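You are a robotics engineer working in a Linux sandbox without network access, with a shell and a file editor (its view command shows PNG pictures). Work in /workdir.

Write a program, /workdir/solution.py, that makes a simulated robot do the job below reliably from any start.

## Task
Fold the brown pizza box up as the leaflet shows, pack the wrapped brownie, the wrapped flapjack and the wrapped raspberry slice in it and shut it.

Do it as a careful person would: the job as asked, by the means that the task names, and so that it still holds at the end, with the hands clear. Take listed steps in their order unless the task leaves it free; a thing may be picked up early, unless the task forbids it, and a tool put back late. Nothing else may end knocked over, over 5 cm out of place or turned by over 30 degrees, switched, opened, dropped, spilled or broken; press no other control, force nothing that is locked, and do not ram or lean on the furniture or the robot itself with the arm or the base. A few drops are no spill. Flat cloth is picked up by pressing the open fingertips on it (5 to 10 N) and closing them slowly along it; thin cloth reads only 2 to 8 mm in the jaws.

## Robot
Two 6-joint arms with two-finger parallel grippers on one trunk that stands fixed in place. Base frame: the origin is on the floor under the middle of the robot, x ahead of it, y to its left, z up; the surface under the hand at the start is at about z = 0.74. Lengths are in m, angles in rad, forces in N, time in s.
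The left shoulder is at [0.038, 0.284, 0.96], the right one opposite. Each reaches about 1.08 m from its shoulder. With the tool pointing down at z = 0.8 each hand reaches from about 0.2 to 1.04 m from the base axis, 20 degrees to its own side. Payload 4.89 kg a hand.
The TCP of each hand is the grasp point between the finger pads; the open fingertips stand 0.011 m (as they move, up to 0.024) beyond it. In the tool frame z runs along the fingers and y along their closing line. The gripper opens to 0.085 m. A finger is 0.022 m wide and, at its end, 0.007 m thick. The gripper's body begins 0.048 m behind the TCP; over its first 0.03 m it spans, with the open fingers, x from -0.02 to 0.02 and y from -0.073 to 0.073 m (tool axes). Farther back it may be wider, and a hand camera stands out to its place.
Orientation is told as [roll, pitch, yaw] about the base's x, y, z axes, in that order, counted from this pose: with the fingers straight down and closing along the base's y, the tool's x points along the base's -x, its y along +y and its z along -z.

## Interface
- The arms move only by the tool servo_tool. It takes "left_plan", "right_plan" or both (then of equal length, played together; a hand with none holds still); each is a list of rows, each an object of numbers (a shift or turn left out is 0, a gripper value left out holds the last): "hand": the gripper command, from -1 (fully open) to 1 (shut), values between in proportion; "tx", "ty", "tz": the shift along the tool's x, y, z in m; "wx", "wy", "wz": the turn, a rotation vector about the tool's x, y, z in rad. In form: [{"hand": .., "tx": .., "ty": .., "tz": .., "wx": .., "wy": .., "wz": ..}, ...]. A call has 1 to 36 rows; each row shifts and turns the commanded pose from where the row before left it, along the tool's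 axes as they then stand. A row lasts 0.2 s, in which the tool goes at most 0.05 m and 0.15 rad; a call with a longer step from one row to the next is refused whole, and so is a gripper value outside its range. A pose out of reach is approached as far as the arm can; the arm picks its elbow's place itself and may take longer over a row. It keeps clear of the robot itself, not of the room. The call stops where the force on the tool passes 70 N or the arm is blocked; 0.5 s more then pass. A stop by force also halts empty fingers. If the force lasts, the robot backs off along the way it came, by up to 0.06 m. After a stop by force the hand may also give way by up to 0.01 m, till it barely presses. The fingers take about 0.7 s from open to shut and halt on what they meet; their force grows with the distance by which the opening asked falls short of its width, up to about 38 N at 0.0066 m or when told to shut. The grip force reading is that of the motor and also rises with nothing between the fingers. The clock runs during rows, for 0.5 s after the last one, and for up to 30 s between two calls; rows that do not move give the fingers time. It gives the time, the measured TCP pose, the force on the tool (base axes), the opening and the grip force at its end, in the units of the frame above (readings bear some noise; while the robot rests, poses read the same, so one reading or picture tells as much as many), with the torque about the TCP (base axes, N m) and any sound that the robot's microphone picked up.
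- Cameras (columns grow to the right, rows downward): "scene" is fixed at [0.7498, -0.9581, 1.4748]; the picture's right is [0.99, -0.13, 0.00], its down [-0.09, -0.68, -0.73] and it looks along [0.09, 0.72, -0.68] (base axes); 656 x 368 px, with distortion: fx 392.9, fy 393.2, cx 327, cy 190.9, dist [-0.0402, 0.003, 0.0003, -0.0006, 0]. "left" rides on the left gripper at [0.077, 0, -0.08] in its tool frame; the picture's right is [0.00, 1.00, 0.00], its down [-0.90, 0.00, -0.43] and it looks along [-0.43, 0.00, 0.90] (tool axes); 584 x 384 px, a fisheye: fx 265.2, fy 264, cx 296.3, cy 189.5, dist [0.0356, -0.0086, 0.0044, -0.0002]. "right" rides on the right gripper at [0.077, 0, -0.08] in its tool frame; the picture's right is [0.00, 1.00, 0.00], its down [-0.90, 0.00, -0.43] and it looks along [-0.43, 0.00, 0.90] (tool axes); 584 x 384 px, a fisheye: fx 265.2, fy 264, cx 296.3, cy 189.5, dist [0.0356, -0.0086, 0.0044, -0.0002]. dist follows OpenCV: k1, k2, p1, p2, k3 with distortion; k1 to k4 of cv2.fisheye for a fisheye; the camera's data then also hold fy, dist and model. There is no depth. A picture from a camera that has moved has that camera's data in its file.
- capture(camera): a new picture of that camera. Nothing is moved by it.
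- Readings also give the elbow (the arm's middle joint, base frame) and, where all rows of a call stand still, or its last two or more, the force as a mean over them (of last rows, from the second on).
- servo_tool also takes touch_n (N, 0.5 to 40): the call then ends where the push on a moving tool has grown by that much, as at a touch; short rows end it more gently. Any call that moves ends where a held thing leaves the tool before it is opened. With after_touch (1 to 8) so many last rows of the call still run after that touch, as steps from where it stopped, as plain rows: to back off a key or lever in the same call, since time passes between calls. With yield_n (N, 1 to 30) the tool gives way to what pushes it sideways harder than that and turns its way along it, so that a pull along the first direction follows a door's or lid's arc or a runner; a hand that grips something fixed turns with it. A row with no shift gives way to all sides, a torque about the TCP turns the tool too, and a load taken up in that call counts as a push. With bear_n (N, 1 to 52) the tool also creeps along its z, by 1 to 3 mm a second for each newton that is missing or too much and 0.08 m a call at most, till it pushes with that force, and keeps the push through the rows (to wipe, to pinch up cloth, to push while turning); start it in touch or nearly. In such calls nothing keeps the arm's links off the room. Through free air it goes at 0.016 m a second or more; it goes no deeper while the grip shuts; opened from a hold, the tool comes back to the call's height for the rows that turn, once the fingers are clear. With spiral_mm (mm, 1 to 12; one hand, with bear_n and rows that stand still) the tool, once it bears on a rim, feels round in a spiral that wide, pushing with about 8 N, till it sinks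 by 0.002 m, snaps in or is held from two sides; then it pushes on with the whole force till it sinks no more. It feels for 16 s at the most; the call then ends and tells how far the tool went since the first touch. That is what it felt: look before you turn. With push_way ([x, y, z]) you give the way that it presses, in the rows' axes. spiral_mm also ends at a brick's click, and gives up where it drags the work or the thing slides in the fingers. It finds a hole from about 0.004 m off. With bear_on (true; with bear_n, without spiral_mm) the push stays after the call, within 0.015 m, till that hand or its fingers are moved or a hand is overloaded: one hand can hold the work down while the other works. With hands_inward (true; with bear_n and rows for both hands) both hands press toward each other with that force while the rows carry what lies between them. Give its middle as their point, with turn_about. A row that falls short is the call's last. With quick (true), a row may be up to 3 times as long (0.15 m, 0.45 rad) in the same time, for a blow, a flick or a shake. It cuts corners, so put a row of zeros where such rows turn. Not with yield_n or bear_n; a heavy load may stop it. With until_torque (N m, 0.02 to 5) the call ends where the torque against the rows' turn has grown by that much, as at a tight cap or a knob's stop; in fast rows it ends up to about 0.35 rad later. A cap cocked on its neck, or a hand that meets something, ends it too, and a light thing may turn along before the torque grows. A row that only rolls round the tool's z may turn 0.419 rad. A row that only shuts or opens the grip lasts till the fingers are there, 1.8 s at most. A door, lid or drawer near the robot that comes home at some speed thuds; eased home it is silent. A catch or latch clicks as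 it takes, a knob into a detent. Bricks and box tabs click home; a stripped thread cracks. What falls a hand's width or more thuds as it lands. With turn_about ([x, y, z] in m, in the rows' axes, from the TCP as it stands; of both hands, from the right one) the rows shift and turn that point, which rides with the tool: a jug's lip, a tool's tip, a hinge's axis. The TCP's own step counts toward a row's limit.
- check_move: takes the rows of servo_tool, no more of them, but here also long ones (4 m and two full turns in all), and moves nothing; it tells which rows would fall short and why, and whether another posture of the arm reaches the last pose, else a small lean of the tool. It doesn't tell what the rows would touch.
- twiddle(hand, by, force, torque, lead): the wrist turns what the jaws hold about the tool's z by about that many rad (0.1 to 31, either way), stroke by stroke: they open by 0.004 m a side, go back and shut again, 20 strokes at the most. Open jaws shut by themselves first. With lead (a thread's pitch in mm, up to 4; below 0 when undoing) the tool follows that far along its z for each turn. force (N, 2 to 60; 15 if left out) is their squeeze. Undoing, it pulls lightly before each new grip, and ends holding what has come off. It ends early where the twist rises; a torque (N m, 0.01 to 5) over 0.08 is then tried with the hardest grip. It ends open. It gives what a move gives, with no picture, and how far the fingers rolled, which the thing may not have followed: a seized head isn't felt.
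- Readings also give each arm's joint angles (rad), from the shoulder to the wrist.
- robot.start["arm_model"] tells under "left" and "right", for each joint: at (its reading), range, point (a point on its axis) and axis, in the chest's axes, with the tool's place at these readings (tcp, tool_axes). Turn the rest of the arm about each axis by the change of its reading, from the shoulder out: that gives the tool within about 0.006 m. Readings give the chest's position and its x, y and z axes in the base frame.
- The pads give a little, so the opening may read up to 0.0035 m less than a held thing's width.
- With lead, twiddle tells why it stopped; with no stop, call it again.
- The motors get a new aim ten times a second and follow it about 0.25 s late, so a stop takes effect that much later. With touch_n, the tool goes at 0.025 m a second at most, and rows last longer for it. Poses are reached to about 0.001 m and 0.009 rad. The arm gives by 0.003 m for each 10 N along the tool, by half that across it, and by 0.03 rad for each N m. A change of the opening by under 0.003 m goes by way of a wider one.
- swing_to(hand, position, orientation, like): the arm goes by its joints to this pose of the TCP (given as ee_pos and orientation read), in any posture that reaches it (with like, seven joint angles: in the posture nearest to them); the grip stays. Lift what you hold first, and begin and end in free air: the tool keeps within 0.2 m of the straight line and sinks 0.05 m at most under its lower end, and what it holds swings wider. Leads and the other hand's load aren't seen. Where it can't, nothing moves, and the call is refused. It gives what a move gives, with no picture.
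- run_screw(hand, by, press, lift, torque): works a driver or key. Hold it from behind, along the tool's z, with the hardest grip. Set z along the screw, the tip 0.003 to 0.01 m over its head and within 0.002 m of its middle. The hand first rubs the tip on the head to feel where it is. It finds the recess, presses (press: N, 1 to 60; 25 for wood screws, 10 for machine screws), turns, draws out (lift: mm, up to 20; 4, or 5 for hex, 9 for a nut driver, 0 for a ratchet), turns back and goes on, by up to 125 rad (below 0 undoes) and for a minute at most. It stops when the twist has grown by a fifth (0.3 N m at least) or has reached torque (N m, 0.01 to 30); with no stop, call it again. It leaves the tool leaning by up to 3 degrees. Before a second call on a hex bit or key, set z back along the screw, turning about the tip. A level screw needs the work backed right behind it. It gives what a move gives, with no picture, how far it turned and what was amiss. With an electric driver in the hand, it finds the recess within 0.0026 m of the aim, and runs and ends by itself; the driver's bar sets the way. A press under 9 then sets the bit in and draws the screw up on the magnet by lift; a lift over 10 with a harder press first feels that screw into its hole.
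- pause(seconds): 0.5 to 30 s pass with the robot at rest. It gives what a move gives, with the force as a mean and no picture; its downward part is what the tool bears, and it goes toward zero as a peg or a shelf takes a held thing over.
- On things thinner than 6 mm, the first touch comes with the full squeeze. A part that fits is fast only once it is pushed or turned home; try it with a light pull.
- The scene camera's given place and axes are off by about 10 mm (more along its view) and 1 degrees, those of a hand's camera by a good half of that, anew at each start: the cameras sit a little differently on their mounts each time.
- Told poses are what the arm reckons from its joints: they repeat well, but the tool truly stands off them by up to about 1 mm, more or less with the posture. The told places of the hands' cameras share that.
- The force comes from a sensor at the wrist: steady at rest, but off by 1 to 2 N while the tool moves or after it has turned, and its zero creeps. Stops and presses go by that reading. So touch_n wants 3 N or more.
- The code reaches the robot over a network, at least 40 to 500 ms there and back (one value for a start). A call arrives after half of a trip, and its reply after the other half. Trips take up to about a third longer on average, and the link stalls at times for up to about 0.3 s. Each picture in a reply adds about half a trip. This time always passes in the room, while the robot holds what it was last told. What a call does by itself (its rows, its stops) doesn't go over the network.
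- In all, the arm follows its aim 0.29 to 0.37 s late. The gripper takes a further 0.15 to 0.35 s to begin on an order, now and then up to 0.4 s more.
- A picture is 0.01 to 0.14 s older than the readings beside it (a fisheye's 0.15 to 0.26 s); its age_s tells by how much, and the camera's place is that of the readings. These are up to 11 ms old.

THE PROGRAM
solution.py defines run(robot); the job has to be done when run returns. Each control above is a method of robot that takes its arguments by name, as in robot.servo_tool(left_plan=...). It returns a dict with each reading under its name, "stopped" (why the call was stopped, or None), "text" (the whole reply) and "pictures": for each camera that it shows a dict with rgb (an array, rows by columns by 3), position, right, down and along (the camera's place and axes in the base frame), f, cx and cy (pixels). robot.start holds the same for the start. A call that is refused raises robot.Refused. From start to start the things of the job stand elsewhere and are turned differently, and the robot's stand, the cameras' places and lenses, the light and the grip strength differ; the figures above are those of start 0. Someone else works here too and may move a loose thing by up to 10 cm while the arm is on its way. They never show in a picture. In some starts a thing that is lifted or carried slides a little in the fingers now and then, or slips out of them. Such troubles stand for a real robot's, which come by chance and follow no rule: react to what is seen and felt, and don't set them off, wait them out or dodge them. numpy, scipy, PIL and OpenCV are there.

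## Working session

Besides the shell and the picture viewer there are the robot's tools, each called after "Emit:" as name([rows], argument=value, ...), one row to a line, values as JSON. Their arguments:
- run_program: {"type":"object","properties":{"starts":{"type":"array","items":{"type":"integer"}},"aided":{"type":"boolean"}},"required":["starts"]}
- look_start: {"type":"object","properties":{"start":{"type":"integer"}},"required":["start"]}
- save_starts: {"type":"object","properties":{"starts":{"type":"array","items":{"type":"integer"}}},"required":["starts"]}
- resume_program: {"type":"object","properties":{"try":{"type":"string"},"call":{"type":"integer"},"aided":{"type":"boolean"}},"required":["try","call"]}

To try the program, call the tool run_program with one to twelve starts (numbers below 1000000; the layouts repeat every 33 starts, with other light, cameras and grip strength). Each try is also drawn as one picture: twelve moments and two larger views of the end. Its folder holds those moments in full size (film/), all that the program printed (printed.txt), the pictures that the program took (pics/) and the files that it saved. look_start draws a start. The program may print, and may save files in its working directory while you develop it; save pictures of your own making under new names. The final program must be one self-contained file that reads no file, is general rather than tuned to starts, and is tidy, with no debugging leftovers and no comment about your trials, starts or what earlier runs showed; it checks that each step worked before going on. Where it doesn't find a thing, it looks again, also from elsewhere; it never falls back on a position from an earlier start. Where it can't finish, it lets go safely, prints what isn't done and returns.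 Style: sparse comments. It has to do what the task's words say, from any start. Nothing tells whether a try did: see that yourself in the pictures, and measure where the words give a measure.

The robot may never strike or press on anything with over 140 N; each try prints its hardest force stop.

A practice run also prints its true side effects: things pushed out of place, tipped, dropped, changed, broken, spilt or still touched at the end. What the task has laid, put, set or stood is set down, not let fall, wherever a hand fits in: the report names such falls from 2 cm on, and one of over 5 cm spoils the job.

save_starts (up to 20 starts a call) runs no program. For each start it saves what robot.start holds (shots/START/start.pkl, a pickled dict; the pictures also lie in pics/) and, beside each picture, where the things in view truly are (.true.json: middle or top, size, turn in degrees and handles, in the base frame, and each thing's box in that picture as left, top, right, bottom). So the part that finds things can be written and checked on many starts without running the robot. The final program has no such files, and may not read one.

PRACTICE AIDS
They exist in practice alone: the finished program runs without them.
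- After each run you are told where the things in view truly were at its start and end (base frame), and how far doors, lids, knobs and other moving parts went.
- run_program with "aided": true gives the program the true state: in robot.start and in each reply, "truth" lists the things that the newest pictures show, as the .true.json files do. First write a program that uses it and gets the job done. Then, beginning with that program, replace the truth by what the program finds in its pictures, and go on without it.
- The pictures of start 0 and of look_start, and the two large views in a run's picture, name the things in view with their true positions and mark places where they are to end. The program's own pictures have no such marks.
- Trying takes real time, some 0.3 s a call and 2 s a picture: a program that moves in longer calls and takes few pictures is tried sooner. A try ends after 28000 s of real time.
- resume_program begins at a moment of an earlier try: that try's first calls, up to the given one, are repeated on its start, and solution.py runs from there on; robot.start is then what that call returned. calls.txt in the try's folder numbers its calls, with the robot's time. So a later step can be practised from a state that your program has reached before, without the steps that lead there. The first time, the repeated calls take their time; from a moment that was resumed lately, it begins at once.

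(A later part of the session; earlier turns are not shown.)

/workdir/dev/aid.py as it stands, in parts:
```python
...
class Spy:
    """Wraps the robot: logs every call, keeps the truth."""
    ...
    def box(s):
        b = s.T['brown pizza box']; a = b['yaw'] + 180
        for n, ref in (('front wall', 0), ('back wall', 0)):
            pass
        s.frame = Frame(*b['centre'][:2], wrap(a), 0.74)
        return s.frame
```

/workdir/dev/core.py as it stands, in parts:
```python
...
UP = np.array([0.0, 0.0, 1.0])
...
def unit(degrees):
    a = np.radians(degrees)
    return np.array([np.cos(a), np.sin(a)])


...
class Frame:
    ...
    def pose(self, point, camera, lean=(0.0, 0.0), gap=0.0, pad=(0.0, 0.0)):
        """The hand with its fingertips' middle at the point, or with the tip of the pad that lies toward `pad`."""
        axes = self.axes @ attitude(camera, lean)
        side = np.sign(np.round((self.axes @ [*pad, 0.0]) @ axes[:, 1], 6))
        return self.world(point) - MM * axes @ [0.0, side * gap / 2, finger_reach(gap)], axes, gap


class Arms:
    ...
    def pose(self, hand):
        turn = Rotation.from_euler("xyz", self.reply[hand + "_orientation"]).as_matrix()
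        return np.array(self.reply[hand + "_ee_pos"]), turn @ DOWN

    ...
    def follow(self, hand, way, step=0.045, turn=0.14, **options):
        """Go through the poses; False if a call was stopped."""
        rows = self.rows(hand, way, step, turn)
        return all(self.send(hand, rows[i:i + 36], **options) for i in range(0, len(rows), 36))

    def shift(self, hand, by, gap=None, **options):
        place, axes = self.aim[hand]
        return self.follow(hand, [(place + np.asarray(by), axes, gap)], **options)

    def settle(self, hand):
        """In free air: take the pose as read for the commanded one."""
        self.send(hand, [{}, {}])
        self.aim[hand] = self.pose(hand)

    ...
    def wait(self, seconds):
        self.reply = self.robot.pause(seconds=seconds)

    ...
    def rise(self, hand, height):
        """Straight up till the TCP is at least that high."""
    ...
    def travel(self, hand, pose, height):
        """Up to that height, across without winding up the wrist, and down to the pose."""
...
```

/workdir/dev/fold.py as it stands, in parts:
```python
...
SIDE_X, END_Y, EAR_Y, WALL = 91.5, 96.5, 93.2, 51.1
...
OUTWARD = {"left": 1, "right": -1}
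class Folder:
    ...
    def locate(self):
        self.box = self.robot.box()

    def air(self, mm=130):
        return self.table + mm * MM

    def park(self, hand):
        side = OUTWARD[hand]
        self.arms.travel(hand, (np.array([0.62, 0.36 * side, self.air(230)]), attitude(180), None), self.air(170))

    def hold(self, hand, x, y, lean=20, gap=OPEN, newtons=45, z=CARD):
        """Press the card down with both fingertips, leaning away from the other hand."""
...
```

```bash
cd /workdir && cat dev/core.py && cat dev/aid.py
```

```text
import numpy as np
import cv2
from scipy.optimize import least_squares
from scipy.spatial.transform import Rotation

MM = 1e-3
UP = np.array([0.0, 0.0, 1.0])
HANDS = ("left", "right")
DOWN = np.diag([-1.0, 1.0, -1.0])
SHIFT, TURN = ("tx", "ty", "tz"), ("wx", "wy", "wz")
OPEN = 85.2


class Trouble(Exception):
    """A step that could not be done."""


def spin(vector):
    return Rotation.from_rotvec(vector).as_matrix()


def unit(degrees):
    a = np.radians(degrees)
    return np.array([np.cos(a), np.sin(a)])


def wrap(degrees, period=360.0):
    return (degrees + period / 2) % period - period / 2


def attitude(camera, lean=(0.0, 0.0)):
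    """Tool axes: fingers down, the camera toward that bearing, the top leaning so many degrees to x and y."""
    tilt = spin(np.radians([-lean[1], lean[0], 0.0]))
    return tilt @ spin(UP * np.radians(camera - 180.0)) @ DOWN


def bearings(axes):
    """The inverse of attitude."""
    top = -axes[:, 2]
    level = np.hypot(top[0], top[1])
    lean = np.degrees(np.arctan2(level, top[2])) * top[:2] / max(level, 1e-9)
    side = spin(np.radians([lean[1], -lean[0], 0.0])) @ axes[:, 0]
    return np.degrees(np.arctan2(side[1], side[0])) % 360.0, lean


def finger_reach(gap):
    """How far the fingertips stand beyond the TCP at an opening, in mm."""
    return float(np.interp(gap, [0, 8, 21, 32, 43, 54, 64, 75, OPEN],
                           [24.1, 24.6, 24.3, 23.6, 22.4, 20.5, 18.2, 15.0, 11.1]))


def grip_command(gap):
    return float(np.interp(gap, [0, 7.7, 21.3, 43.2, 64.4, OPEN], [1, 0.8, 0.5, 0, -0.5, -1]))


class Frame:
    """A place and heading on the table; its points are in mm."""

    def __init__(self, x, y, heading, z):
        self.origin, self.heading = np.array([x, y, z], float), float(heading)
        self.axes = spin(UP * np.radians(heading))

    def world(self, point):
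        return self.origin + MM * np.asarray(point, float) @ self.axes.T

    def local(self, point):
        return (np.asarray(point) - self.origin) @ self.axes / MM

    def shifted(self, dx, dy, dz=0.0):
        x, y, z = self.world([dx, dy, dz])
        return Frame(x, y, self.heading, z)

    def pose(self, point, camera, lean=(0.0, 0.0), gap=0.0, pad=(0.0, 0.0)):
        """The hand with its fingertips' middle at the point, or with the tip of the pad that lies toward `pad`."""
        axes = self.axes @ attitude(camera, lean)
        side = np.sign(np.round((self.axes @ [*pad, 0.0]) @ axes[:, 1], 6))
        return self.world(point) - MM * axes @ [0.0, side * gap / 2, finger_reach(gap)], axes, gap


class Arms:
    """Turns poses into servo rows and keeps track of the commanded poses."""

    def __init__(self, robot):
        self.robot, self.reply = robot, robot.start
        self.aim = {hand: self.pose(hand) for hand in HANDS}
        self.gap = {hand: OPEN for hand in HANDS}
        self.bearing = set()

    def pose(self, hand):
        turn = Rotation.from_euler("xyz", self.reply[hand + "_orientation"]).as_matrix()
        return np.array(self.reply[hand + "_ee_pos"]), turn @ DOWN

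    def force(self, hand):
        return np.array(self.reply[hand + "_ft_force"])

    def width(self, hand):
        return self.reply[hand + "_grip_width"] / MM

    def rows(self, hand, way, step, turn):
        place, axes = self.aim[hand]
        rows = []
        for goal, goal_axes, gap in way:
            twist = Rotation.from_matrix(axes.T @ goal_axes).as_rotvec()
            count = int(np.ceil(max(np.linalg.norm(goal - place) / step, np.linalg.norm(twist) / turn, 1e-6)))
            for _ in range(count):
                row = dict(zip(SHIFT + TURN, map(float, [*(axes.T @ (goal - place) / count), *(twist / count)])))
                if gap is not None and gap != self.gap[hand]:
                    row["hand"], self.gap[hand] = grip_command(gap), gap
                rows.append(row)
                axes = axes @ spin(twist / count)
            place = goal
        return rows

    def send(self, hand, rows, **options):
        self.reply = self.robot.servo_tool(**{hand + "_plan": rows}, **options)
        self.bearing.discard(hand)
        place, axes = self.aim[hand]
        for row in rows:
            place = place + axes @ [row.get(key, 0.0) for key in SHIFT]
            axes = axes @ spin([row.get(key, 0.0) for key in TURN])
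        self.aim[hand] = self.pose(hand) if self.reply["stopped"] else (place, axes)
        return not self.reply["stopped"]

    def follow(self, hand, way, step=0.045, turn=0.14, **options):
        """Go through the poses; False if a call was stopped."""
        rows = self.rows(hand, way, step, turn)
        return all(self.send(hand, rows[i:i + 36], **options) for i in range(0, len(rows), 36))

    def shift(self, hand, by, gap=None, **options):
        place, axes = self.aim[hand]
        return self.follow(hand, [(place + np.asarray(by), axes, gap)], **options)

    def settle(self, hand):
        """In free air: take the pose as read for the commanded one."""
        self.send(hand, [{}, {}])
        self.aim[hand] = self.pose(hand)

    def grip(self, hand, gap):
        self.gap[hand] = gap
        self.send(hand, [{"hand": grip_command(gap)}, {}, {}])

    def wait(self, seconds):
        self.reply = self.robot.pause(seconds=seconds)

    def bear(self, hand, newtons):
        """Press down and keep pressing while the other hand works; gives the push that was reached."""
        way = (self.aim[hand][1].T @ -UP).tolist()
        self.send(hand, [{}] * 6, bear_n=newtons, bear_on=True, push_way=way)
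        self.aim[hand] = self.pose(hand)
        self.bearing.add(hand)
        return self.force(hand)[2]

    def rise(self, hand, height):
        """Straight up till the TCP is at least that high."""
        bore = hand in self.bearing
        climb = height - self.aim[hand][0][2]
        if climb > 0.002:
            self.shift(hand, UP * climb)
        if bore:
            self.settle(hand)

    def travel(self, hand, pose, height):
        """Up to that height, across without winding up the wrist, and down to the pose."""
        goal, goal_axes, gap = pose
        if hand in self.bearing:
            self.rise(hand, height)
        for _ in range(3):
            place, axes = self.aim[hand]
            start = np.array([*place[:2], max(place[2], height)])
            end = np.array([*goal[:2], max(goal[2], height)])
            (camera, lean), (goal_camera, goal_lean) = bearings(axes), bearings(goal_axes)
            swing = np.hypot(goal_camera - camera, np.linalg.norm(goal_lean - lean))
            count = int(np.ceil(max(np.linalg.norm(end - start) / 0.044, swing / 7.5, 1)))
            way = [(start, axes, None)]
            for u in np.linspace(0, 1, count + 1)[1:]:
                way.append((start + u * (end - start),
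                            attitude(camera + u * (goal_camera - camera), lean + u * (goal_lean - lean)), gap))
            arrived = self.follow(hand, way + [pose])
            if arrived and np.linalg.norm(self.pose(hand)[0] - goal) < 0.002:
                return
            if not arrived and np.linalg.norm(self.force(hand)) > 15:
                break
            self.settle(hand)
            if np.linalg.norm(self.pose(hand)[0] - goal) < 0.01 and self.follow(hand, [pose]):
                if np.linalg.norm(self.pose(hand)[0] - goal) < 0.003:
                    return
        raise Trouble(f"the {hand} hand did not get to {np.round(goal, 3)}")

import pickle, time
np.set_printoptions(precision=1, suppress=True, linewidth=200)
LOG = open('log.txt', 'w')
def log(*a):
    print(*a, file=LOG, flush=True)
SH = {'right side':'RS','left side':'LS','right back ear':'RBE','left back ear':'LBE','right front ear':'RFE','left front ear':'LFE','back wall':'BW','front wall':'FW','wall top':'WT','inner wall':'IW','lid':'LID','lid flap':'FLAP','right lid wing':'RW','left lid wing':'LW'}
class Spy:
    """Wraps the robot: logs every call, keeps the truth."""
    def __init__(s, robot):
        s.r = robot; s.start = robot.start; s.Refused = robot.Refused; s.T = {}; s.n = 0; s.said = {}; s.frame = None; s.tag = ''; s.npic = 0
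        s.take(robot.start)
    def take(s, r):
        o = []
        for t in r.get('truth', []):
            s.T[t['name']] = t
            if t['name'] == 'brown pizza box': k, v = 'box', '(%d,%d,%d)%d/t%d' % (*[round(c * 1000) for c in t['centre']], t['yaw'], t['tilt'])
            elif 'now' in t: k, v = SH[t['name'][16:]], '%d' % round(t['now'])
            elif 'wrapped' in t['name']: k, v = t['name'][8:12], '(%d,%d,%d)%d/t%d' % (*[round(c * 1000) for c in t['centre']], t['yaw'], t['tilt'])
            else: continue
            if s.said.get(k, '0') != v: o.append(k + '=' + v)
            s.said[k] = v
        return ' '.join(o)
    def __getattr__(s, name):
        def call(**k):
            r = getattr(s.r, name)(**k); s.n += 1
            o = ['#%d %.0fs' % (s.n, r.get('t', 0)), s.tag]; s.tag = ''
            if name == 'capture':
                p = r['pictures'][k['camera']]; nm = 'p%03d_%s' % (s.n, k['camera'][0])
                cv2.imwrite(nm + '.png', p['rgb'][..., ::-1]); pickle.dump((p, r.get('truth'), {a: r.get(a) for a in r if a not in ('pictures', 'truth', 'text')}), open(nm + '.pkl', 'wb')); o.append(nm)
            for h in HANDS:
                if h + '_plan' in k:
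                    p = np.array(r[h + '_ee_pos']); R = Rotation.from_euler('xyz', r[h + '_orientation']).as_matrix() @ DOWN
                    w = r[h + '_grip_width'] / MM; p = p + R[:, 2] * finger_reach(w) * MM; F = np.array(r[h + '_ft_force'])
                    if s.frame is not None: p = s.frame.local(p); F = F @ s.frame.axes
                    else: p = p / MM
                    o.append('%s(%.1f,%.1f,%.1f) F(%.0f,%.0f,%.0f) w%.0f' % (h[0].upper(), *p, *F, w))
            o.append(s.take(r))
            extra = [l for l in r['text'].split('\n') if not l.startswith(('t:', 'left_', 'right_', 'chest', 'left joints', 'right joints')) and l.strip()]
            if name != 'capture': o += [l[:110] for l in extra]
            log(*[a for a in o if a])
            return r
        return call
    def angle(s, key):
        return s.T['brown pizza box ' + {v: k for k, v in SH.items()}[key]]['now']
    def box(s):
        b = s.T['brown pizza box']; a = b['yaw'] + 180
        for n, ref in (('front wall', 0), ('back wall', 0)):
            pass
        s.frame = Frame(*b['centre'][:2], wrap(a), 0.74)
        return s.frame
```

```bash
cd /workdir && cat dev/fold.py dev/t1.py dev/cam.py build.sh last.sh mont.py; ls runs; ls runs/016_start22
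```

```text
# The blank in mm, from the middle of its floor: y runs to the front wall, z up from the table.
CARD = 3.0
SIDE_X, END_Y, EAR_Y, WALL = 91.5, 96.5, 93.2, 51.1
TOP, INNER = 6.6, 47.8
LID_BACK, LID_FRONT, WING_X, WING, FLAP = 147.6, 330.6, 87.0, 41.0, 42.5
OUTWARD = {"left": 1, "right": -1}


class Folder:
    def __init__(self, robot):
        self.robot, self.arms = robot, Arms(robot)
        self.table = 0.74
        self.box = None

    def locate(self):
        self.box = self.robot.box()

    def air(self, mm=130):
        return self.table + mm * MM

    def park(self, hand):
        side = OUTWARD[hand]
        self.arms.travel(hand, (np.array([0.62, 0.36 * side, self.air(230)]), attitude(180), None), self.air(170))

    def hold(self, hand, x, y, lean=20, gap=OPEN, newtons=45, z=CARD):
        """Press the card down with both fingertips, leaning away from the other hand."""
        side = OUTWARD[hand]
        low = z + 11 * np.sin(np.radians(lean))
        pose = lambda up: self.box.pose((x, y, low + up), 180 - 90 * side, (0, side * lean), gap)
        self.arms.travel(hand, pose(12), self.air())
        self.arms.follow(hand, [pose(1)])
        return self.arms.bear(hand, newtons)

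    def pry(self, hand, hinge, out, length, camera, push=14.0, top=52.0):
        """Raise a flat panel by the friction of one pad on its edge. Gives the hinge's place as felt."""
        arms, out = self.arms, np.array(out, float)

        def pad(along, z):
            return self.box.pose((*(hinge + along * out), z), camera, 4 * out, OPEN, out)

        def felt():
            return (self.box.local(arms.pose(hand)[0]) - self.box.local(pad(0, 0)[0])) @ [[out[0], 0], [out[1], 0], [0, 1]]

        def pushed():
            return (arms.force(hand) - zero) @ self.box.axes[:, :2] @ out

        arms.travel(hand, pad(length + 7, 10), self.air())
        arms.follow(hand, [pad(length + 7, 3)])
        zero = arms.force(hand)
        at = length - 5.0
        arms.follow(hand, [pad(length + 5, -0.3), pad(at, -0.3)], step=0.006)
        for _ in range(5):
            if pushed() > push - 2.5:
                break
            at -= np.clip((push - pushed()) / 2.0, 1.0, 5.0)
            arms.follow(hand, [pad(at, -0.3)])
        else:
            return None
        edge, level = felt()
        middle, radius = edge - length, length - (edge - at)
        arc = [radius * unit(a) for a in np.linspace(0, top, 14)[1:]]
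        arms.follow(hand, [pad(middle + u, level + v) for u, v in arc])
        arms.follow(hand, [pad(middle + length + 8, level + arc[-1][1]), pad(middle + length + 8, 8)])
        return hinge + (middle + 1.0) * out

    def bend(self, hand, hinge, out, length, camera, start, top, seconds):
        """Push a raised panel over to that angle with one pad, keep it there and let it come back."""
        out = np.array(out, float)

        def pad(angle):
            along, normal = unit(angle), unit(angle - 90)
            if angle <= 86:
                u, v = length * along + 1.5 * normal - [1.5, 10]
            else:
                u, v = (length - 10) * along + 1.5 * normal - [1.0, 0]
            return self.box.pose((*(hinge + u * out), max(v + 1.5, 1.5)), camera, 4 * out, OPEN, out)

        self.arms.follow(hand, [pad(a) for a in np.linspace(start, top, int((top - start) / 6) + 1)])
        self.arms.wait(seconds)
        self.arms.follow(hand, [pad(a) for a in np.linspace(top, top - 75, 9)])
        self.arms.rise(hand, self.air())

    def raise_side(self, sx):
        self.robot.tag = 'SIDE %d' % sx
        self.hold("left", -sx * (40 if sx < 0 else 10), 50)
        self.locate()
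        hinge = self.pry("right", np.array([sx * SIDE_X, -25.0]), (sx, 0), WALL, 270)
        self.bend("right", hinge, (sx, 0), WALL, 270, 12, 149, 8)

    def turn_ear(self, hand, sx, sy, top=150):
        self.robot.tag = 'EAR %d %d' % (sx, sy)
        camera = 180 - 90 * OUTWARD[hand]

        def stylus(angle, off=0.0):
            along, normal = unit(90 + angle), unit(angle)
            x, y = [SIDE_X + 2, EAR_Y] + 36 * along + (1.5 + off + [8, 11] @ np.abs(normal)) * normal
            return self.box.pose((sx * x, sy * y, 24), camera)

        self.arms.travel(hand, stylus(0, 26), self.air())
        self.arms.follow(hand, [stylus(a) for a in np.linspace(0, top, 19)])
        self.arms.wait(2)
        self.arms.follow(hand, [stylus(a) for a in np.linspace(top, 70, 9)])
        self.arms.rise(hand, self.air())

def run(robot):
    robot = Spy(robot); f = Folder(robot); A = f.arms
    table = Frame(0, 0, 0, 0.74)
    for name, to in (('brownie', (720, 290)), ('flapjack', (800, 290))):
        t = robot.T['wrapped ' + name]; cam = 180 + wrap(t['yaw'], 180); c = np.array(t['centre'][:2]) / MM
        A.travel('left', table.pose((*c, 35), cam, gap=62), f.air())
        A.follow('left', [table.pose((*c, 7), cam, gap=62)])
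        A.grip('left', 33)
        A.travel('left', (table.pose((*to, 12), 90, gap=62)[0], attitude(90), None), f.air(55))
        A.shift('left', -UP * 0.005); A.grip('left', 62); A.rise('left', f.air())
    f.park('left'); f.locate()
    A.travel('right', f.box.pose((0, -60, 12), 180, gap=OPEN), f.air())
    A.follow('right', [f.box.pose((0, -60, 3), 180, gap=OPEN), f.box.pose((0, -60, -2), 180, gap=OPEN)])
    goal = Frame(0.75, -0.05, 0, 0.74)
    A.follow('right', [goal.pose((0, -60, -2), 180, gap=OPEN)], step=0.01)
    f.park('right'); robot.capture(camera='scene'); f.locate()
    f.raise_side(-1); f.park('right'); f.raise_side(1)
    f.park('right'); robot.capture(camera='scene')
    f.hold('left', 0, 45, gap=50, newtons=20); f.locate()
    f.turn_ear('right', -1, -1); f.turn_ear('right', 1, -1)
    f.park('left')
    f.hold('right', 0, -45, gap=50, newtons=20); f.locate()
    f.turn_ear('left', -1, 1); f.turn_ear('left', 1, 1)
    f.park('left'); f.park('right'); robot.capture(camera='scene')
def project(pic, P):
    d = np.asarray(P, float) - pic['position']
    x, y, z = d @ pic['right'], d @ pic['down'], d @ pic['along']
    k = pic['dist']
    if pic['model'] == 'fisheye':
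        r = np.hypot(x, y) + 1e-12; t = np.arctan2(r, z); t2 = t * t
        s = t * (1 + t2 * (k[0] + t2 * (k[1] + t2 * (k[2] + t2 * k[3])))) / r
        u, v = x * s, y * s
    else:
        x, y = x / z, y / z; r2 = x * x + y * y
        s = 1 + r2 * (k[0] + r2 * (k[1] + r2 * k[4]))
        u = x * s + 2 * k[2] * x * y + k[3] * (r2 + 2 * x * x)
        v = y * s + k[2] * (r2 + 2 * y * y) + 2 * k[3] * x * y
    return np.stack([pic['f'] * u + pic['cx'], pic['fy'] * v + pic['cy']], -1)
def ortho(pic, o, ex, ey, xr, yr, res):
    X, Y = np.meshgrid(np.arange(*xr, res), np.arange(*yr, res))
    P = np.asarray(o) + X[..., None] * np.asarray(ex) + Y[..., None] * np.asarray(ey)
    uv = project(pic, P).astype(np.float32)
    return cv2.remap(pic['rgb'], uv[..., 0], uv[..., 1], cv2.INTER_CUBIC), uv
#!/bin/bash
cd /workdir/dev; cat "$@" > ../solution.py; python3 -m py_compile ../solution.py
#!/bin/bash
cd /workdir; ls -d runs/* | sort -t/ -k2 -n | tail -1
import sys,cv2,numpy as np
# mont.py out cols scale files...
out,cols,sc=sys.argv[1],int(sys.argv[2]),float(sys.argv[3])
ims=[]
for f in sys.argv[4:]:
    i=cv2.imread(f)
    i=cv2.resize(i,None,fx=sc,fy=sc,interpolation=cv2.INTER_CUBIC if sc>1 else cv2.INTER_AREA)
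    cv2.putText(i,f.split('/')[-1][:-4],(5,18),0,0.55,(0,255,255),1); ims.append(i)
H=max(i.shape[0] for i in ims);W=max(i.shape[1] for i in ims)
ims=[np.pad(i,((0,H-i.shape[0]),(0,W-i.shape[1]),(0,0))) for i in ims]
while len(ims)%cols: ims.append(ims[0]*0)
cv2.imwrite(out,np.vstack([np.hstack(ims[i:i+cols]) for i in range(0,len(ims),cols)]))
003_start0
004_start0
005_start22
006_start22
007_start22
008_start22
009_start22
010_start22
011_start22
012_start22
013_start22
014_start22
015_start22
016_start22
calls.txt
film
film.png
log.txt
p020_s.pkl
p020_s.png
p050_s.pkl
p050_s.png
p086_s.pkl
p086_s.png
pics
printed.txt
solution.py
```

```bash
cd /workdir && cat runs/016_start22/log.txt | cut -c1-200
```

```text
#1 4s L(741.8,170.8,775.0) F(-0,3,1) w61
#2 5s L(742.0,170.6,747.6) F(-0,3,0) w61
#3 8s L(741.9,170.8,743.5) F(-0,3,0) w40
#4 14s L(719.7,290.0,748.1) F(1,-3,-1) w40 brow=(720,289,756)90/t0
#5 15s L(720.0,289.8,743.5) F(0,-3,0) w40 brow=(720,289,751)90/t0
#6 16s L(720.0,289.9,747.6) F(0,-3,-1) w62
#7 18s L(719.7,290.1,852.0) F(0,-3,-1) w62
#8 23s L(826.5,169.1,775.1) F(-0,2,1) w62
#9 24s L(826.7,169.1,747.7) F(-0,2,1) w62
#10 27s L(826.6,169.1,743.7) F(-1,3,3) w40 flap=(826,169,751)63/t0
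#11 32s L(799.1,290.1,748.0) F(1,-2,-1) w40 flap=(799,290,755)-90/t0
#12 34s L(800.0,290.0,743.6) F(0,-3,-0) w40 flap=(800,290,751)-90/t0
#13 35s L(800.1,290.0,746.8) F(0,-3,-0) w62
#14 37s L(799.4,290.4,851.9) F(0,-3,-1) w62
#15 40s L(619.8,360.0,952.2) F(-0,0,0) w62
#16 43s R(0.4,-59.5,12.2) F(0,0,-0) w85
#17 44s R(0.1,-59.4,2.6) F(-2,0,10) w86
#18 47s R(6.0,-0.4,2.5) F(1,-3,7) w86 box=(752,-72,741)-180/t0
#19 50s R(-129.4,-246.2,219.4) F(0,0,-0) w85 box=(751,-71,741)-180/t0
#20 0s p020_s
#21 55s SIDE -1 L(39.9,50.0,19.1) F(0,-2,1) w85
#22 56s L(39.9,50.2,7.7) F(1,-3,0) w85
#23 58s L(40.5,50.1,5.4) F(-10,0,44) w86 box=(752,-71,741)-180/t0
#24 63s R(-106.7,-24.5,13.6) F(2,5,-2) w85
#25 64s R(-106.9,-25.1,6.7) F(2,5,-3) w85
#26 65s R(-98.7,-24.7,2.8) F(-7,5,-1) w86
#27 66s R(-97.3,-25.5,2.7) F(-11,4,-2) w86 box=(753,-72,741)-179/t0
#28 70s R(-78.4,-25.4,41.4) F(-9,3,2) w86 box=(754,-72,741)-179/t0 RS=50
#29 71s R(-105.1,-25.0,11.2) F(2,5,-2) w85 RS=21
#30 76s R(-13.2,-24.2,32.0) F(-3,6,6) w86 RS=140 RBE=-8 RFE=-8
#31 85s box=(755,-72,741)-179/t0 RS=141 RBE=-13 RFE=-13
#32 88s R(-61.1,-24.8,44.1) F(2,5,-3) w85 RS=83 RBE=-1 RFE=-1
#33 89s R(-61.2,-24.4,119.7) F(2,5,-3) w85
#34 93s R(-132.4,-289.1,219.4) F(0,0,-0) w85
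#35 94s SIDE 1 L(38.4,49.5,95.8) F(1,-3,0) w85
#36 95s L(38.5,49.4,95.7) F(1,-2,1) w85
#37 97s L(-9.7,50.7,18.4) F(0,-2,1) w85
#38 98s L(-9.6,50.9,7.2) F(0,-3,1) w85
#39 100s L(-9.1,50.8,5.6) F(-9,-0,45) w86
#40 105s R(106.5,-24.8,13.4) F(3,5,-3) w85
#41 106s R(106.7,-24.9,7.1) F(3,5,-2) w85
#42 107s R(99.1,-24.4,4.9) F(15,6,-3) w86 LS=2
#43 111s R(76.7,-24.5,42.2) F(3,5,-3) w85 LS=8
#44 112s R(107.1,-24.8,11.6) F(2,5,-3) w85
#45 117s R(16.1,-24.9,33.0) F(6,4,6) w86 LS=138 LFE=-6 LBE=-6
#46 126s LS=140 LFE=-11 LBE=-11
#47 129s R(62.3,-24.5,43.8) F(2,5,-2) w85 LS=83 LBE=-1 LFE=-1
#48 130s R(63.0,-24.9,119.9) F(3,5,-3) w85
#49 134s R(-140.5,-285.6,219.8) F(1,0,-0) w85
#50 0s p050_s
#51 136s L(-12.2,52.0,96.0) F(1,-3,1) w85
#52 137s L(-12.0,51.8,96.0) F(1,-3,1) w85
#53 139s L(0.1,44.6,19.5) F(1,-3,1) w50
#54 140s L(0.2,44.6,8.2) F(1,-3,1) w50
#55 142s L(0.7,45.4,5.7) F(-2,-0,19) w51 box=(756,-72,741)-179/t0
#56 146s EAR -1 -1 R(-128.3,-128.9,24.4) F(3,5,-3) w0
#57 152s R(-63.6,-74.9,25.4) F(-4,-12,1) w0 box=(779,-40,743)-174/t1 RBE=24 RS=106 FW=1 BW=-6 LS=82 LID=4
#58 155s
#59 157s R(-64.5,-118.8,24.3) F(3,5,-3) w0 box=(785,-43,741)-169/t0 RBE=11 RS=83 BW=0 LID=0
#60 158s R(-64.9,-118.9,105.9) F(2,5,-4) w0 box=(784,-43,741)-169/t0
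#61 162s EAR 1 -1 R(129.0,-128.6,24.8) F(3,5,-3) w0
#62 166s R(62.9,-67.8,24.0) F(3,5,-3) w0
#63 169s
#64 172s R(64.3,-118.0,24.7) F(2,5,-3) w0
#65 173s R(63.8,-118.4,106.5) F(3,5,-4) w0
#66 174s L(1.6,45.5,18.7) F(2,-2,-0) w49 stopped in row 3 (left hand): the held thing left the tool; the commanded pose is now the measured one
#67 175s L(0.1,44.7,20.5) F(1,-3,1) w49
#68 180s L(-128.6,434.1,208.6) F(-0,-0,0) w49
#69 182s R(-0.4,-44.4,19.1) F(1,6,-3) w50
#70 183s R(-0.4,-44.5,13.0) F(-0,7,8) w50
#71 185s R(-0.9,-45.1,11.8) F(-2,6,19) w51
#72 189s EAR -1 1 L(-128.9,129.1,24.3) F(-0,-3,-0) w0 RS=82
#73 194s L(-62.8,76.5,22.8) F(-1,18,1) w0 box=(809,-82,741)-179/t0 RFE=122 RS=68 FW=0
#74 196s box=(809,-83,741)-178/t0
#75 199s L(-64.9,119.3,24.1) F(-0,-3,0) w0 box=(809,-81,741)-179/t0 RFE=69 RS=66
#76 201s L(-64.6,119.3,105.6) F(-0,-3,-0) w0 RBE=10
#77 204s EAR 1 1 L(129.2,129.3,23.6) F(-0,-3,-0) w0 box=(809,-80,741)-179/t0
#78 209s L(63.9,69.6,24.0) F(-0,-3,0) w0
#79 211s
#80 214s L(65.1,119.2,23.5) F(0,-3,-0) w0
#81 215s L(64.4,119.2,105.0) F(0,-3,-0) w0 RS=65
#82 219s L(-84.4,426.8,206.2) F(-0,-1,1) w0
#83 220s R(-40.8,-69.5,26.7) F(2,6,-3) w63 box=(809,-79,741)-179/t0 RS=67 stopped in row 3 (right hand): the held thing left the tool; the commanded pose is now the measured one
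#84 221s R(-41.5,-67.5,25.4) F(2,6,-2) w49
#85 225s R(-220.4,-280.0,209.9) F(0,0,-0) w49
#86 0s p086_s
```

View /workdir/runs/016_start22/film.png

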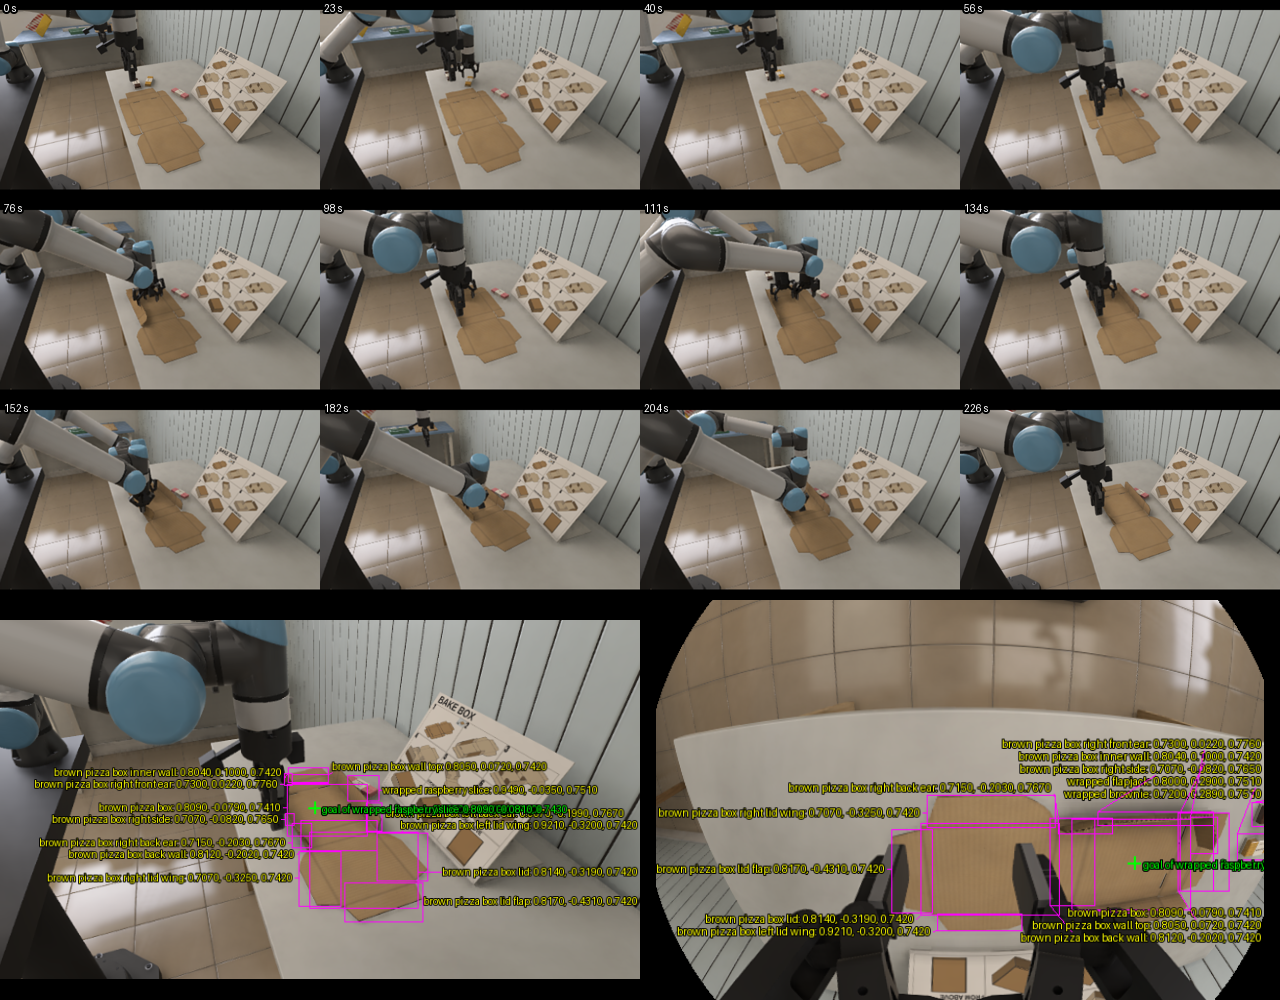

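```bash
cd /workdir && cat > dev/t2.py <<'EOF'

def chunks(A, hand, way, n, **k):
    for i in range(0, len(way), n):
        A.follow(hand, way[i:i + n], **k)

def run(robot):
    robot = Spy(robot); f = Folder(robot); A = f.arms
    A.settle('right'); A.bearing.add('left'); A.rise('left', f.air()); f.locate()
    def ear(hand, sx, sy, top, n):
        robot.tag = 'EAR %d %d' % (sx, sy)
        camera = 180 - 90 * OUTWARD[hand]
        def stylus(angle, off=0.0):
            along, normal = unit(90 + angle), unit(angle)
            x, y = [SIDE_X, EAR_Y] + 40 * along + (1.5 + off + [8, 11] @ np.abs(normal)) * normal
            return f.box.pose((sx * x, sy * y, 6), camera)
        A.travel(hand, stylus(0, 22), f.air())
        chunks(A, hand, [stylus(a) for a in np.linspace(0, top, 20)], n)
        A.wait(2)
        A.follow(hand, [stylus(a) for a in np.linspace(top, 55, 9)])
        A.rise(hand, f.air())
    f.hold('left', 0, 45, gap=50, newtons=35); f.locate()
    ear('right', -1, -1, 135, 2); ear('right', 1, -1, 135, 5)
    f.park('left'); f.locate()
    f.hold('right', 0, -45, gap=50, newtons=35); f.locate()
    ear('left', -1, 1, 135, 5); ear('left', 1, 1, 135, 20)
    f.park('left'); robot.capture(camera='scene')
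EOF
python3 - <<'EOF'
import re
s=open('/workdir/dev/core.py').read()
s=s.replace('''        if climb > 0.002:
            self.shift(hand, UP * climb)
        if bore:
''','''        if climb > 0.002 and not self.shift(hand, UP * climb):
            self.shift(hand, UP * (height - self.aim[hand][0][2]))
        if bore:
''')
open('/workdir/dev/core.py','w').write(s)
EOF
./build.sh core.py aid.py fold.py t2.py
```

```text
(no output)
```

Emit:
resume_program(try="016_start22", call=49, aided=true)

```text
start 22: the program ran to its end; ended at 239 s after 52 calls; force stops 0; side effects: bake box is still touched; picture: runs/017_start22/film.png
truly, at the start (base frame, m): brown pizza box middle [0.745, -0.111, 0.741], turned -179.0 degrees; wrapped brownie middle [0.742, 0.171, 0.751], turned -93.0 degrees; brown pizza box inside top [0.745, -0.113, 0.743], turned -179.0 degrees; wrapped flapjack middle [0.827, 0.169, 0.751], turned 63.0 degrees; wrapped raspberry slice middle [0.949, -0.035, 0.751], turned -70.0 degrees; brown pizza box right back ear middle [0.631, -0.236, 0.741], turned to 0.0 degrees (shut 90.0, open 0.0); brown pizza box back wall middle [0.748, -0.233, 0.741], turned to -0.0 degrees (shut 90.0, open 0.0); brown pizza box right lid wing middle [0.644, -0.356, 0.741], turned to 0.0 degrees (shut 90.0, open 0.0); brown pizza box right side middle [0.628, -0.114, 0.741], turned to 0.0 degrees (shut 90.0, open 0.0); brown pizza box inner wall middle [0.741, 0.068, 0.741], turned to 0.0 degrees (shut 90.0, open 0.0); brown pizza box lid middle [0.751, -0.35, 0.741], turned to 0.0 degrees (shut 90.0, open 0.0); brown pizza box right front ear middle [0.625, 0.009, 0.741], turned to -0.0 degrees (shut 90.0, open 0.0); brown pizza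 box wall top middle [0.742, 0.04, 0.741], turned to -0.0 degrees (shut 90.0, open 0.0); brown pizza box front wall middle [0.742, 0.011, 0.741], turned to -0.0 degrees (shut 90.0, open 0.0); brown pizza box left back ear middle [0.865, -0.23, 0.741], turned to 0.0 degrees (shut 90.0, open 0.0); brown pizza box left lid wing middle [0.858, -0.351, 0.741], turned to 0.0 degrees (shut 90.0, open 0.0)
truly, at the end (base frame, m): brown pizza box middle [0.807, -0.045, 0.741], turned -176.0 degrees; wrapped brownie middle [0.72, 0.289, 0.751], turned 90.0 degrees; brown pizza box inside top [0.808, -0.046, 0.743], turned -176.0 degrees; wrapped flapjack middle [0.8, 0.29, 0.751], turned -90.0 degrees; wrapped raspberry slice middle [0.949, -0.035, 0.751], turned -70.0 degrees; brown pizza box back wall middle [0.817, -0.166, 0.742], turned to 0.4 degrees (shut 90.0, open 0.0); brown pizza box right side middle [0.713, -0.052, 0.767], turned to 83.4 degrees (shut 90.0, open 0.0); brown pizza box left side middle [0.902, -0.037, 0.767], turned to 82.1 degrees (shut 90.0, open 0.0); brown pizza box right back ear middle [0.723, -0.173, 0.767], turned to 0.2 degrees (shut 90.0, open 0.0); brown pizza box left back ear middle [0.912, -0.159, 0.767], turned to -0.9 degrees (shut 90.0, open 0.0); brown pizza box front wall middle [0.798, 0.077, 0.741], turned to -0.0 degrees (shut 90.0, open 0.0); brown pizza box right front ear middle [0.704, 0.07, 0.767], turned to 1.2 degrees (shut 90.0, open 0.0); brown pizza box wall top middle [0.796, 0.106, 0.742], turned to -0.0 degrees (shut 90.0, open 0.0); brown pizza box lid middle [0.826, -0.283, 0.742], turned to -0.4 degrees (shut 90.0, open 0.0); brown pizza box inner wall middle [0.794, 0.134, 0.742], turned to 0.9 degrees (shut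 90.0, open 0.0); brown pizza box right lid wing middle [0.719, -0.295, 0.742], turned to 0.1 degrees (shut 90.0, open 0.0)
truly, parts that move: brown pizza box right back ear turns from 90 (shut) to 0 (open) degrees: 0 at the start, -13.2 to 10.2 on the way, 0.2 at the end; brown pizza box back wall turns from 90 (shut) to 0 (open) degrees: -0 at the start, -2.2 to 1 on the way, 0.4 at the end; brown pizza box right lid wing turns from 90 (shut) to 0 (open) degrees: 0 at the start, 0 to 0.1 on the way, 0.1 at the end; brown pizza box right side turns from 90 (shut) to 0 (open) degrees: 0 at the start, 0 to 141 on the way, 83.4 at the end; brown pizza box inner wall turns from 90 (shut) to 0 (open) degrees: 0 at the start, 0 to 1 on the way, 0.9 at the end; brown pizza box lid turns from 90 (shut) to 0 (open) degrees: 0 at the start, -0.4 to 1.7 on the way, -0.4 at the end; brown pizza box right front ear turns from 90 (shut) to 0 (open) degrees: -0 at the start, -13.2 to 10 on the way, 1.2 at the end; brown pizza box wall top turns from 90 (shut) to 0 (open) degrees: -0 at the start, -0 to 2.3 on the way, -0 at the end
```

```bash
cd /workdir && cat $(./last.sh)/log.txt | cut -c1-200
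```

```text
#1 135s R(619.7,-359.5,959.8) F(0,0,0) w85
#2 136s L(741.5,-20.4,836.0) F(1,-3,1) w85
#3 138s L(741.7,-20.5,836.5) F(1,-3,1) w85
#4 139s L(-0.1,44.9,18.6) F(1,-2,1) w50
#5 140s L(0.0,44.9,7.6) F(0,-3,1) w50
#6 144s L(1.8,44.1,-4.0) F(2,-5,16) w54
#7 149s EAR -1 -1 R(-121.6,-134.4,7.1) F(1,3,5) w0 box=(754,-69,741)-179/t0 RBE=0 RS=84
#8 150s R(-96.9,-135.1,5.0) F(-0,7,0) w0 box=(754,-69,742)-179/t0 RBE=9 BW=-1 RS=106 LID=1
#9 151s R(-90.1,-135.8,5.1) F(-3,7,2) w0 box=(757,-67,742)-178/t0
#10 152s R(-80.4,-136.8,5.1) F(-3,2,2) w0 box=(760,-64,742)-175/t0
#11 154s R(-71.0,-134.9,5.1) F(-3,-3,2) w0 box=(764,-60,742)-173/t0 RBE=10 RS=107 BW=-2 LS=82
#12 155s R(-62.4,-128.6,5.0) F(-3,-2,2) w0 box=(768,-56,742)-170/t0 RS=108
#13 156s R(-55.2,-120.0,4.5) F(-3,-3,2) w0 box=(771,-52,742)-168/t0 RS=109 LID=2
#14 157s R(-51.2,-108.7,4.9) F(-2,-3,2) w0 box=(774,-48,742)-166/t0
#15 159s R(-49.1,-100.5,5.0) F(-2,-4,2) w0 box=(776,-45,742)-164/t0
#16 160s R(-48.5,-92.1,5.0) F(1,-7,2) w0 box=(778,-41,742)-163/t0 RBE=9
#17 161s R(-51.3,-81.0,5.2) F(3,-7,1) w0 box=(777,-31,742)-165/t0 RS=108 LID=1
#18 164s
#19 167s R(-67.4,-130.0,4.2) F(3,5,-3) w0 box=(777,-32,741)-164/t0 RBE=1 RS=83 BW=0 LID=0
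#20 169s R(-67.5,-129.0,104.9) F(3,5,-3) w0
#21 171s EAR 1 -1 R(123.3,-134.3,4.6) F(2,5,-3) w0
#22 173s R(84.9,-136.7,4.9) F(3,5,-3) w0
#23 175s R(62.1,-125.7,4.8) F(3,5,-3) w0
#24 177s R(50.1,-102.0,4.3) F(3,5,-3) w0
#25 179s R(52.8,-77.1,4.4) F(2,5,-3) w0
#26 181s
#27 184s R(67.1,-130.1,4.5) F(2,5,-3) w0
#28 185s R(67.0,-130.0,104.3) F(3,5,-3) w0
#29 186s L(1.5,45.6,3.2) F(2,-1,5) w52 box=(778,-32,741)-164/t0 stopped in row 3 (left hand): the held thing left the tool; the commanded pose is now the measured one
#30 188s L(0.7,44.9,146.4) F(1,-3,1) w50
#31 189s L(0.8,44.8,146.4) F(1,-3,1) w50
#32 193s L(-127.7,434.6,208.0) F(-0,-0,0) w50
#33 196s R(-0.8,-46.4,16.4) F(3,7,-2) w50
#34 197s R(-1.0,-46.3,16.3) F(3,7,-3) w50
#35 198s R(0.3,-44.9,18.2) F(3,7,-3) w50
#36 199s R(0.2,-44.8,7.5) F(2,7,-2) w50
#37 201s R(1.0,-45.2,6.1) F(-6,10,35) w51
#38 205s EAR -1 1 L(-123.5,133.3,5.9) F(-1,-3,-0) w0
#39 208s L(-87.6,135.5,7.1) F(-7,-2,4) w0 box=(783,-32,742)-166/t0 RFE=9 RS=103
#40 210s L(-66.8,129.0,7.5) F(-15,13,7) w0 box=(794,-36,743)-170/t1 RFE=10 BW=1 RS=114 FW=-3 WT=2 IW=1
#41 211s L(-55.3,109.1,8.5) F(-21,24,13) w0 box=(804,-40,743)-173/t1 RS=117 FW=-4 RBE=0
#42 213s L(-55.0,90.0,6.9) F(-13,38,10) w0 box=(809,-47,741)-174/t0 RFE=2 BW=0 FW=0 WT=0
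#43 216s box=(809,-49,741)-174/t0
#44 219s L(-67.5,128.9,6.2) F(-1,-3,1) w0 box=(808,-45,741)-176/t0 RFE=3 RS=84
#45 221s L(-67.7,128.6,105.4) F(-0,-3,-0) w0 RS=83 RFE=1
#46 224s EAR 1 1 L(122.8,132.8,5.9) F(-0,-3,0) w0
#47 228s L(52.4,75.7,5.4) F(-1,-3,0) w0
#48 231s
#49 234s L(67.2,127.9,5.8) F(-0,-3,0) w0
#50 235s L(67.7,128.2,105.4) F(0,-3,-0) w0 box=(807,-45,741)-176/t0
#51 238s L(-44.0,421.2,205.0) F(0,-1,1) w0
#52 0s p052_s
```

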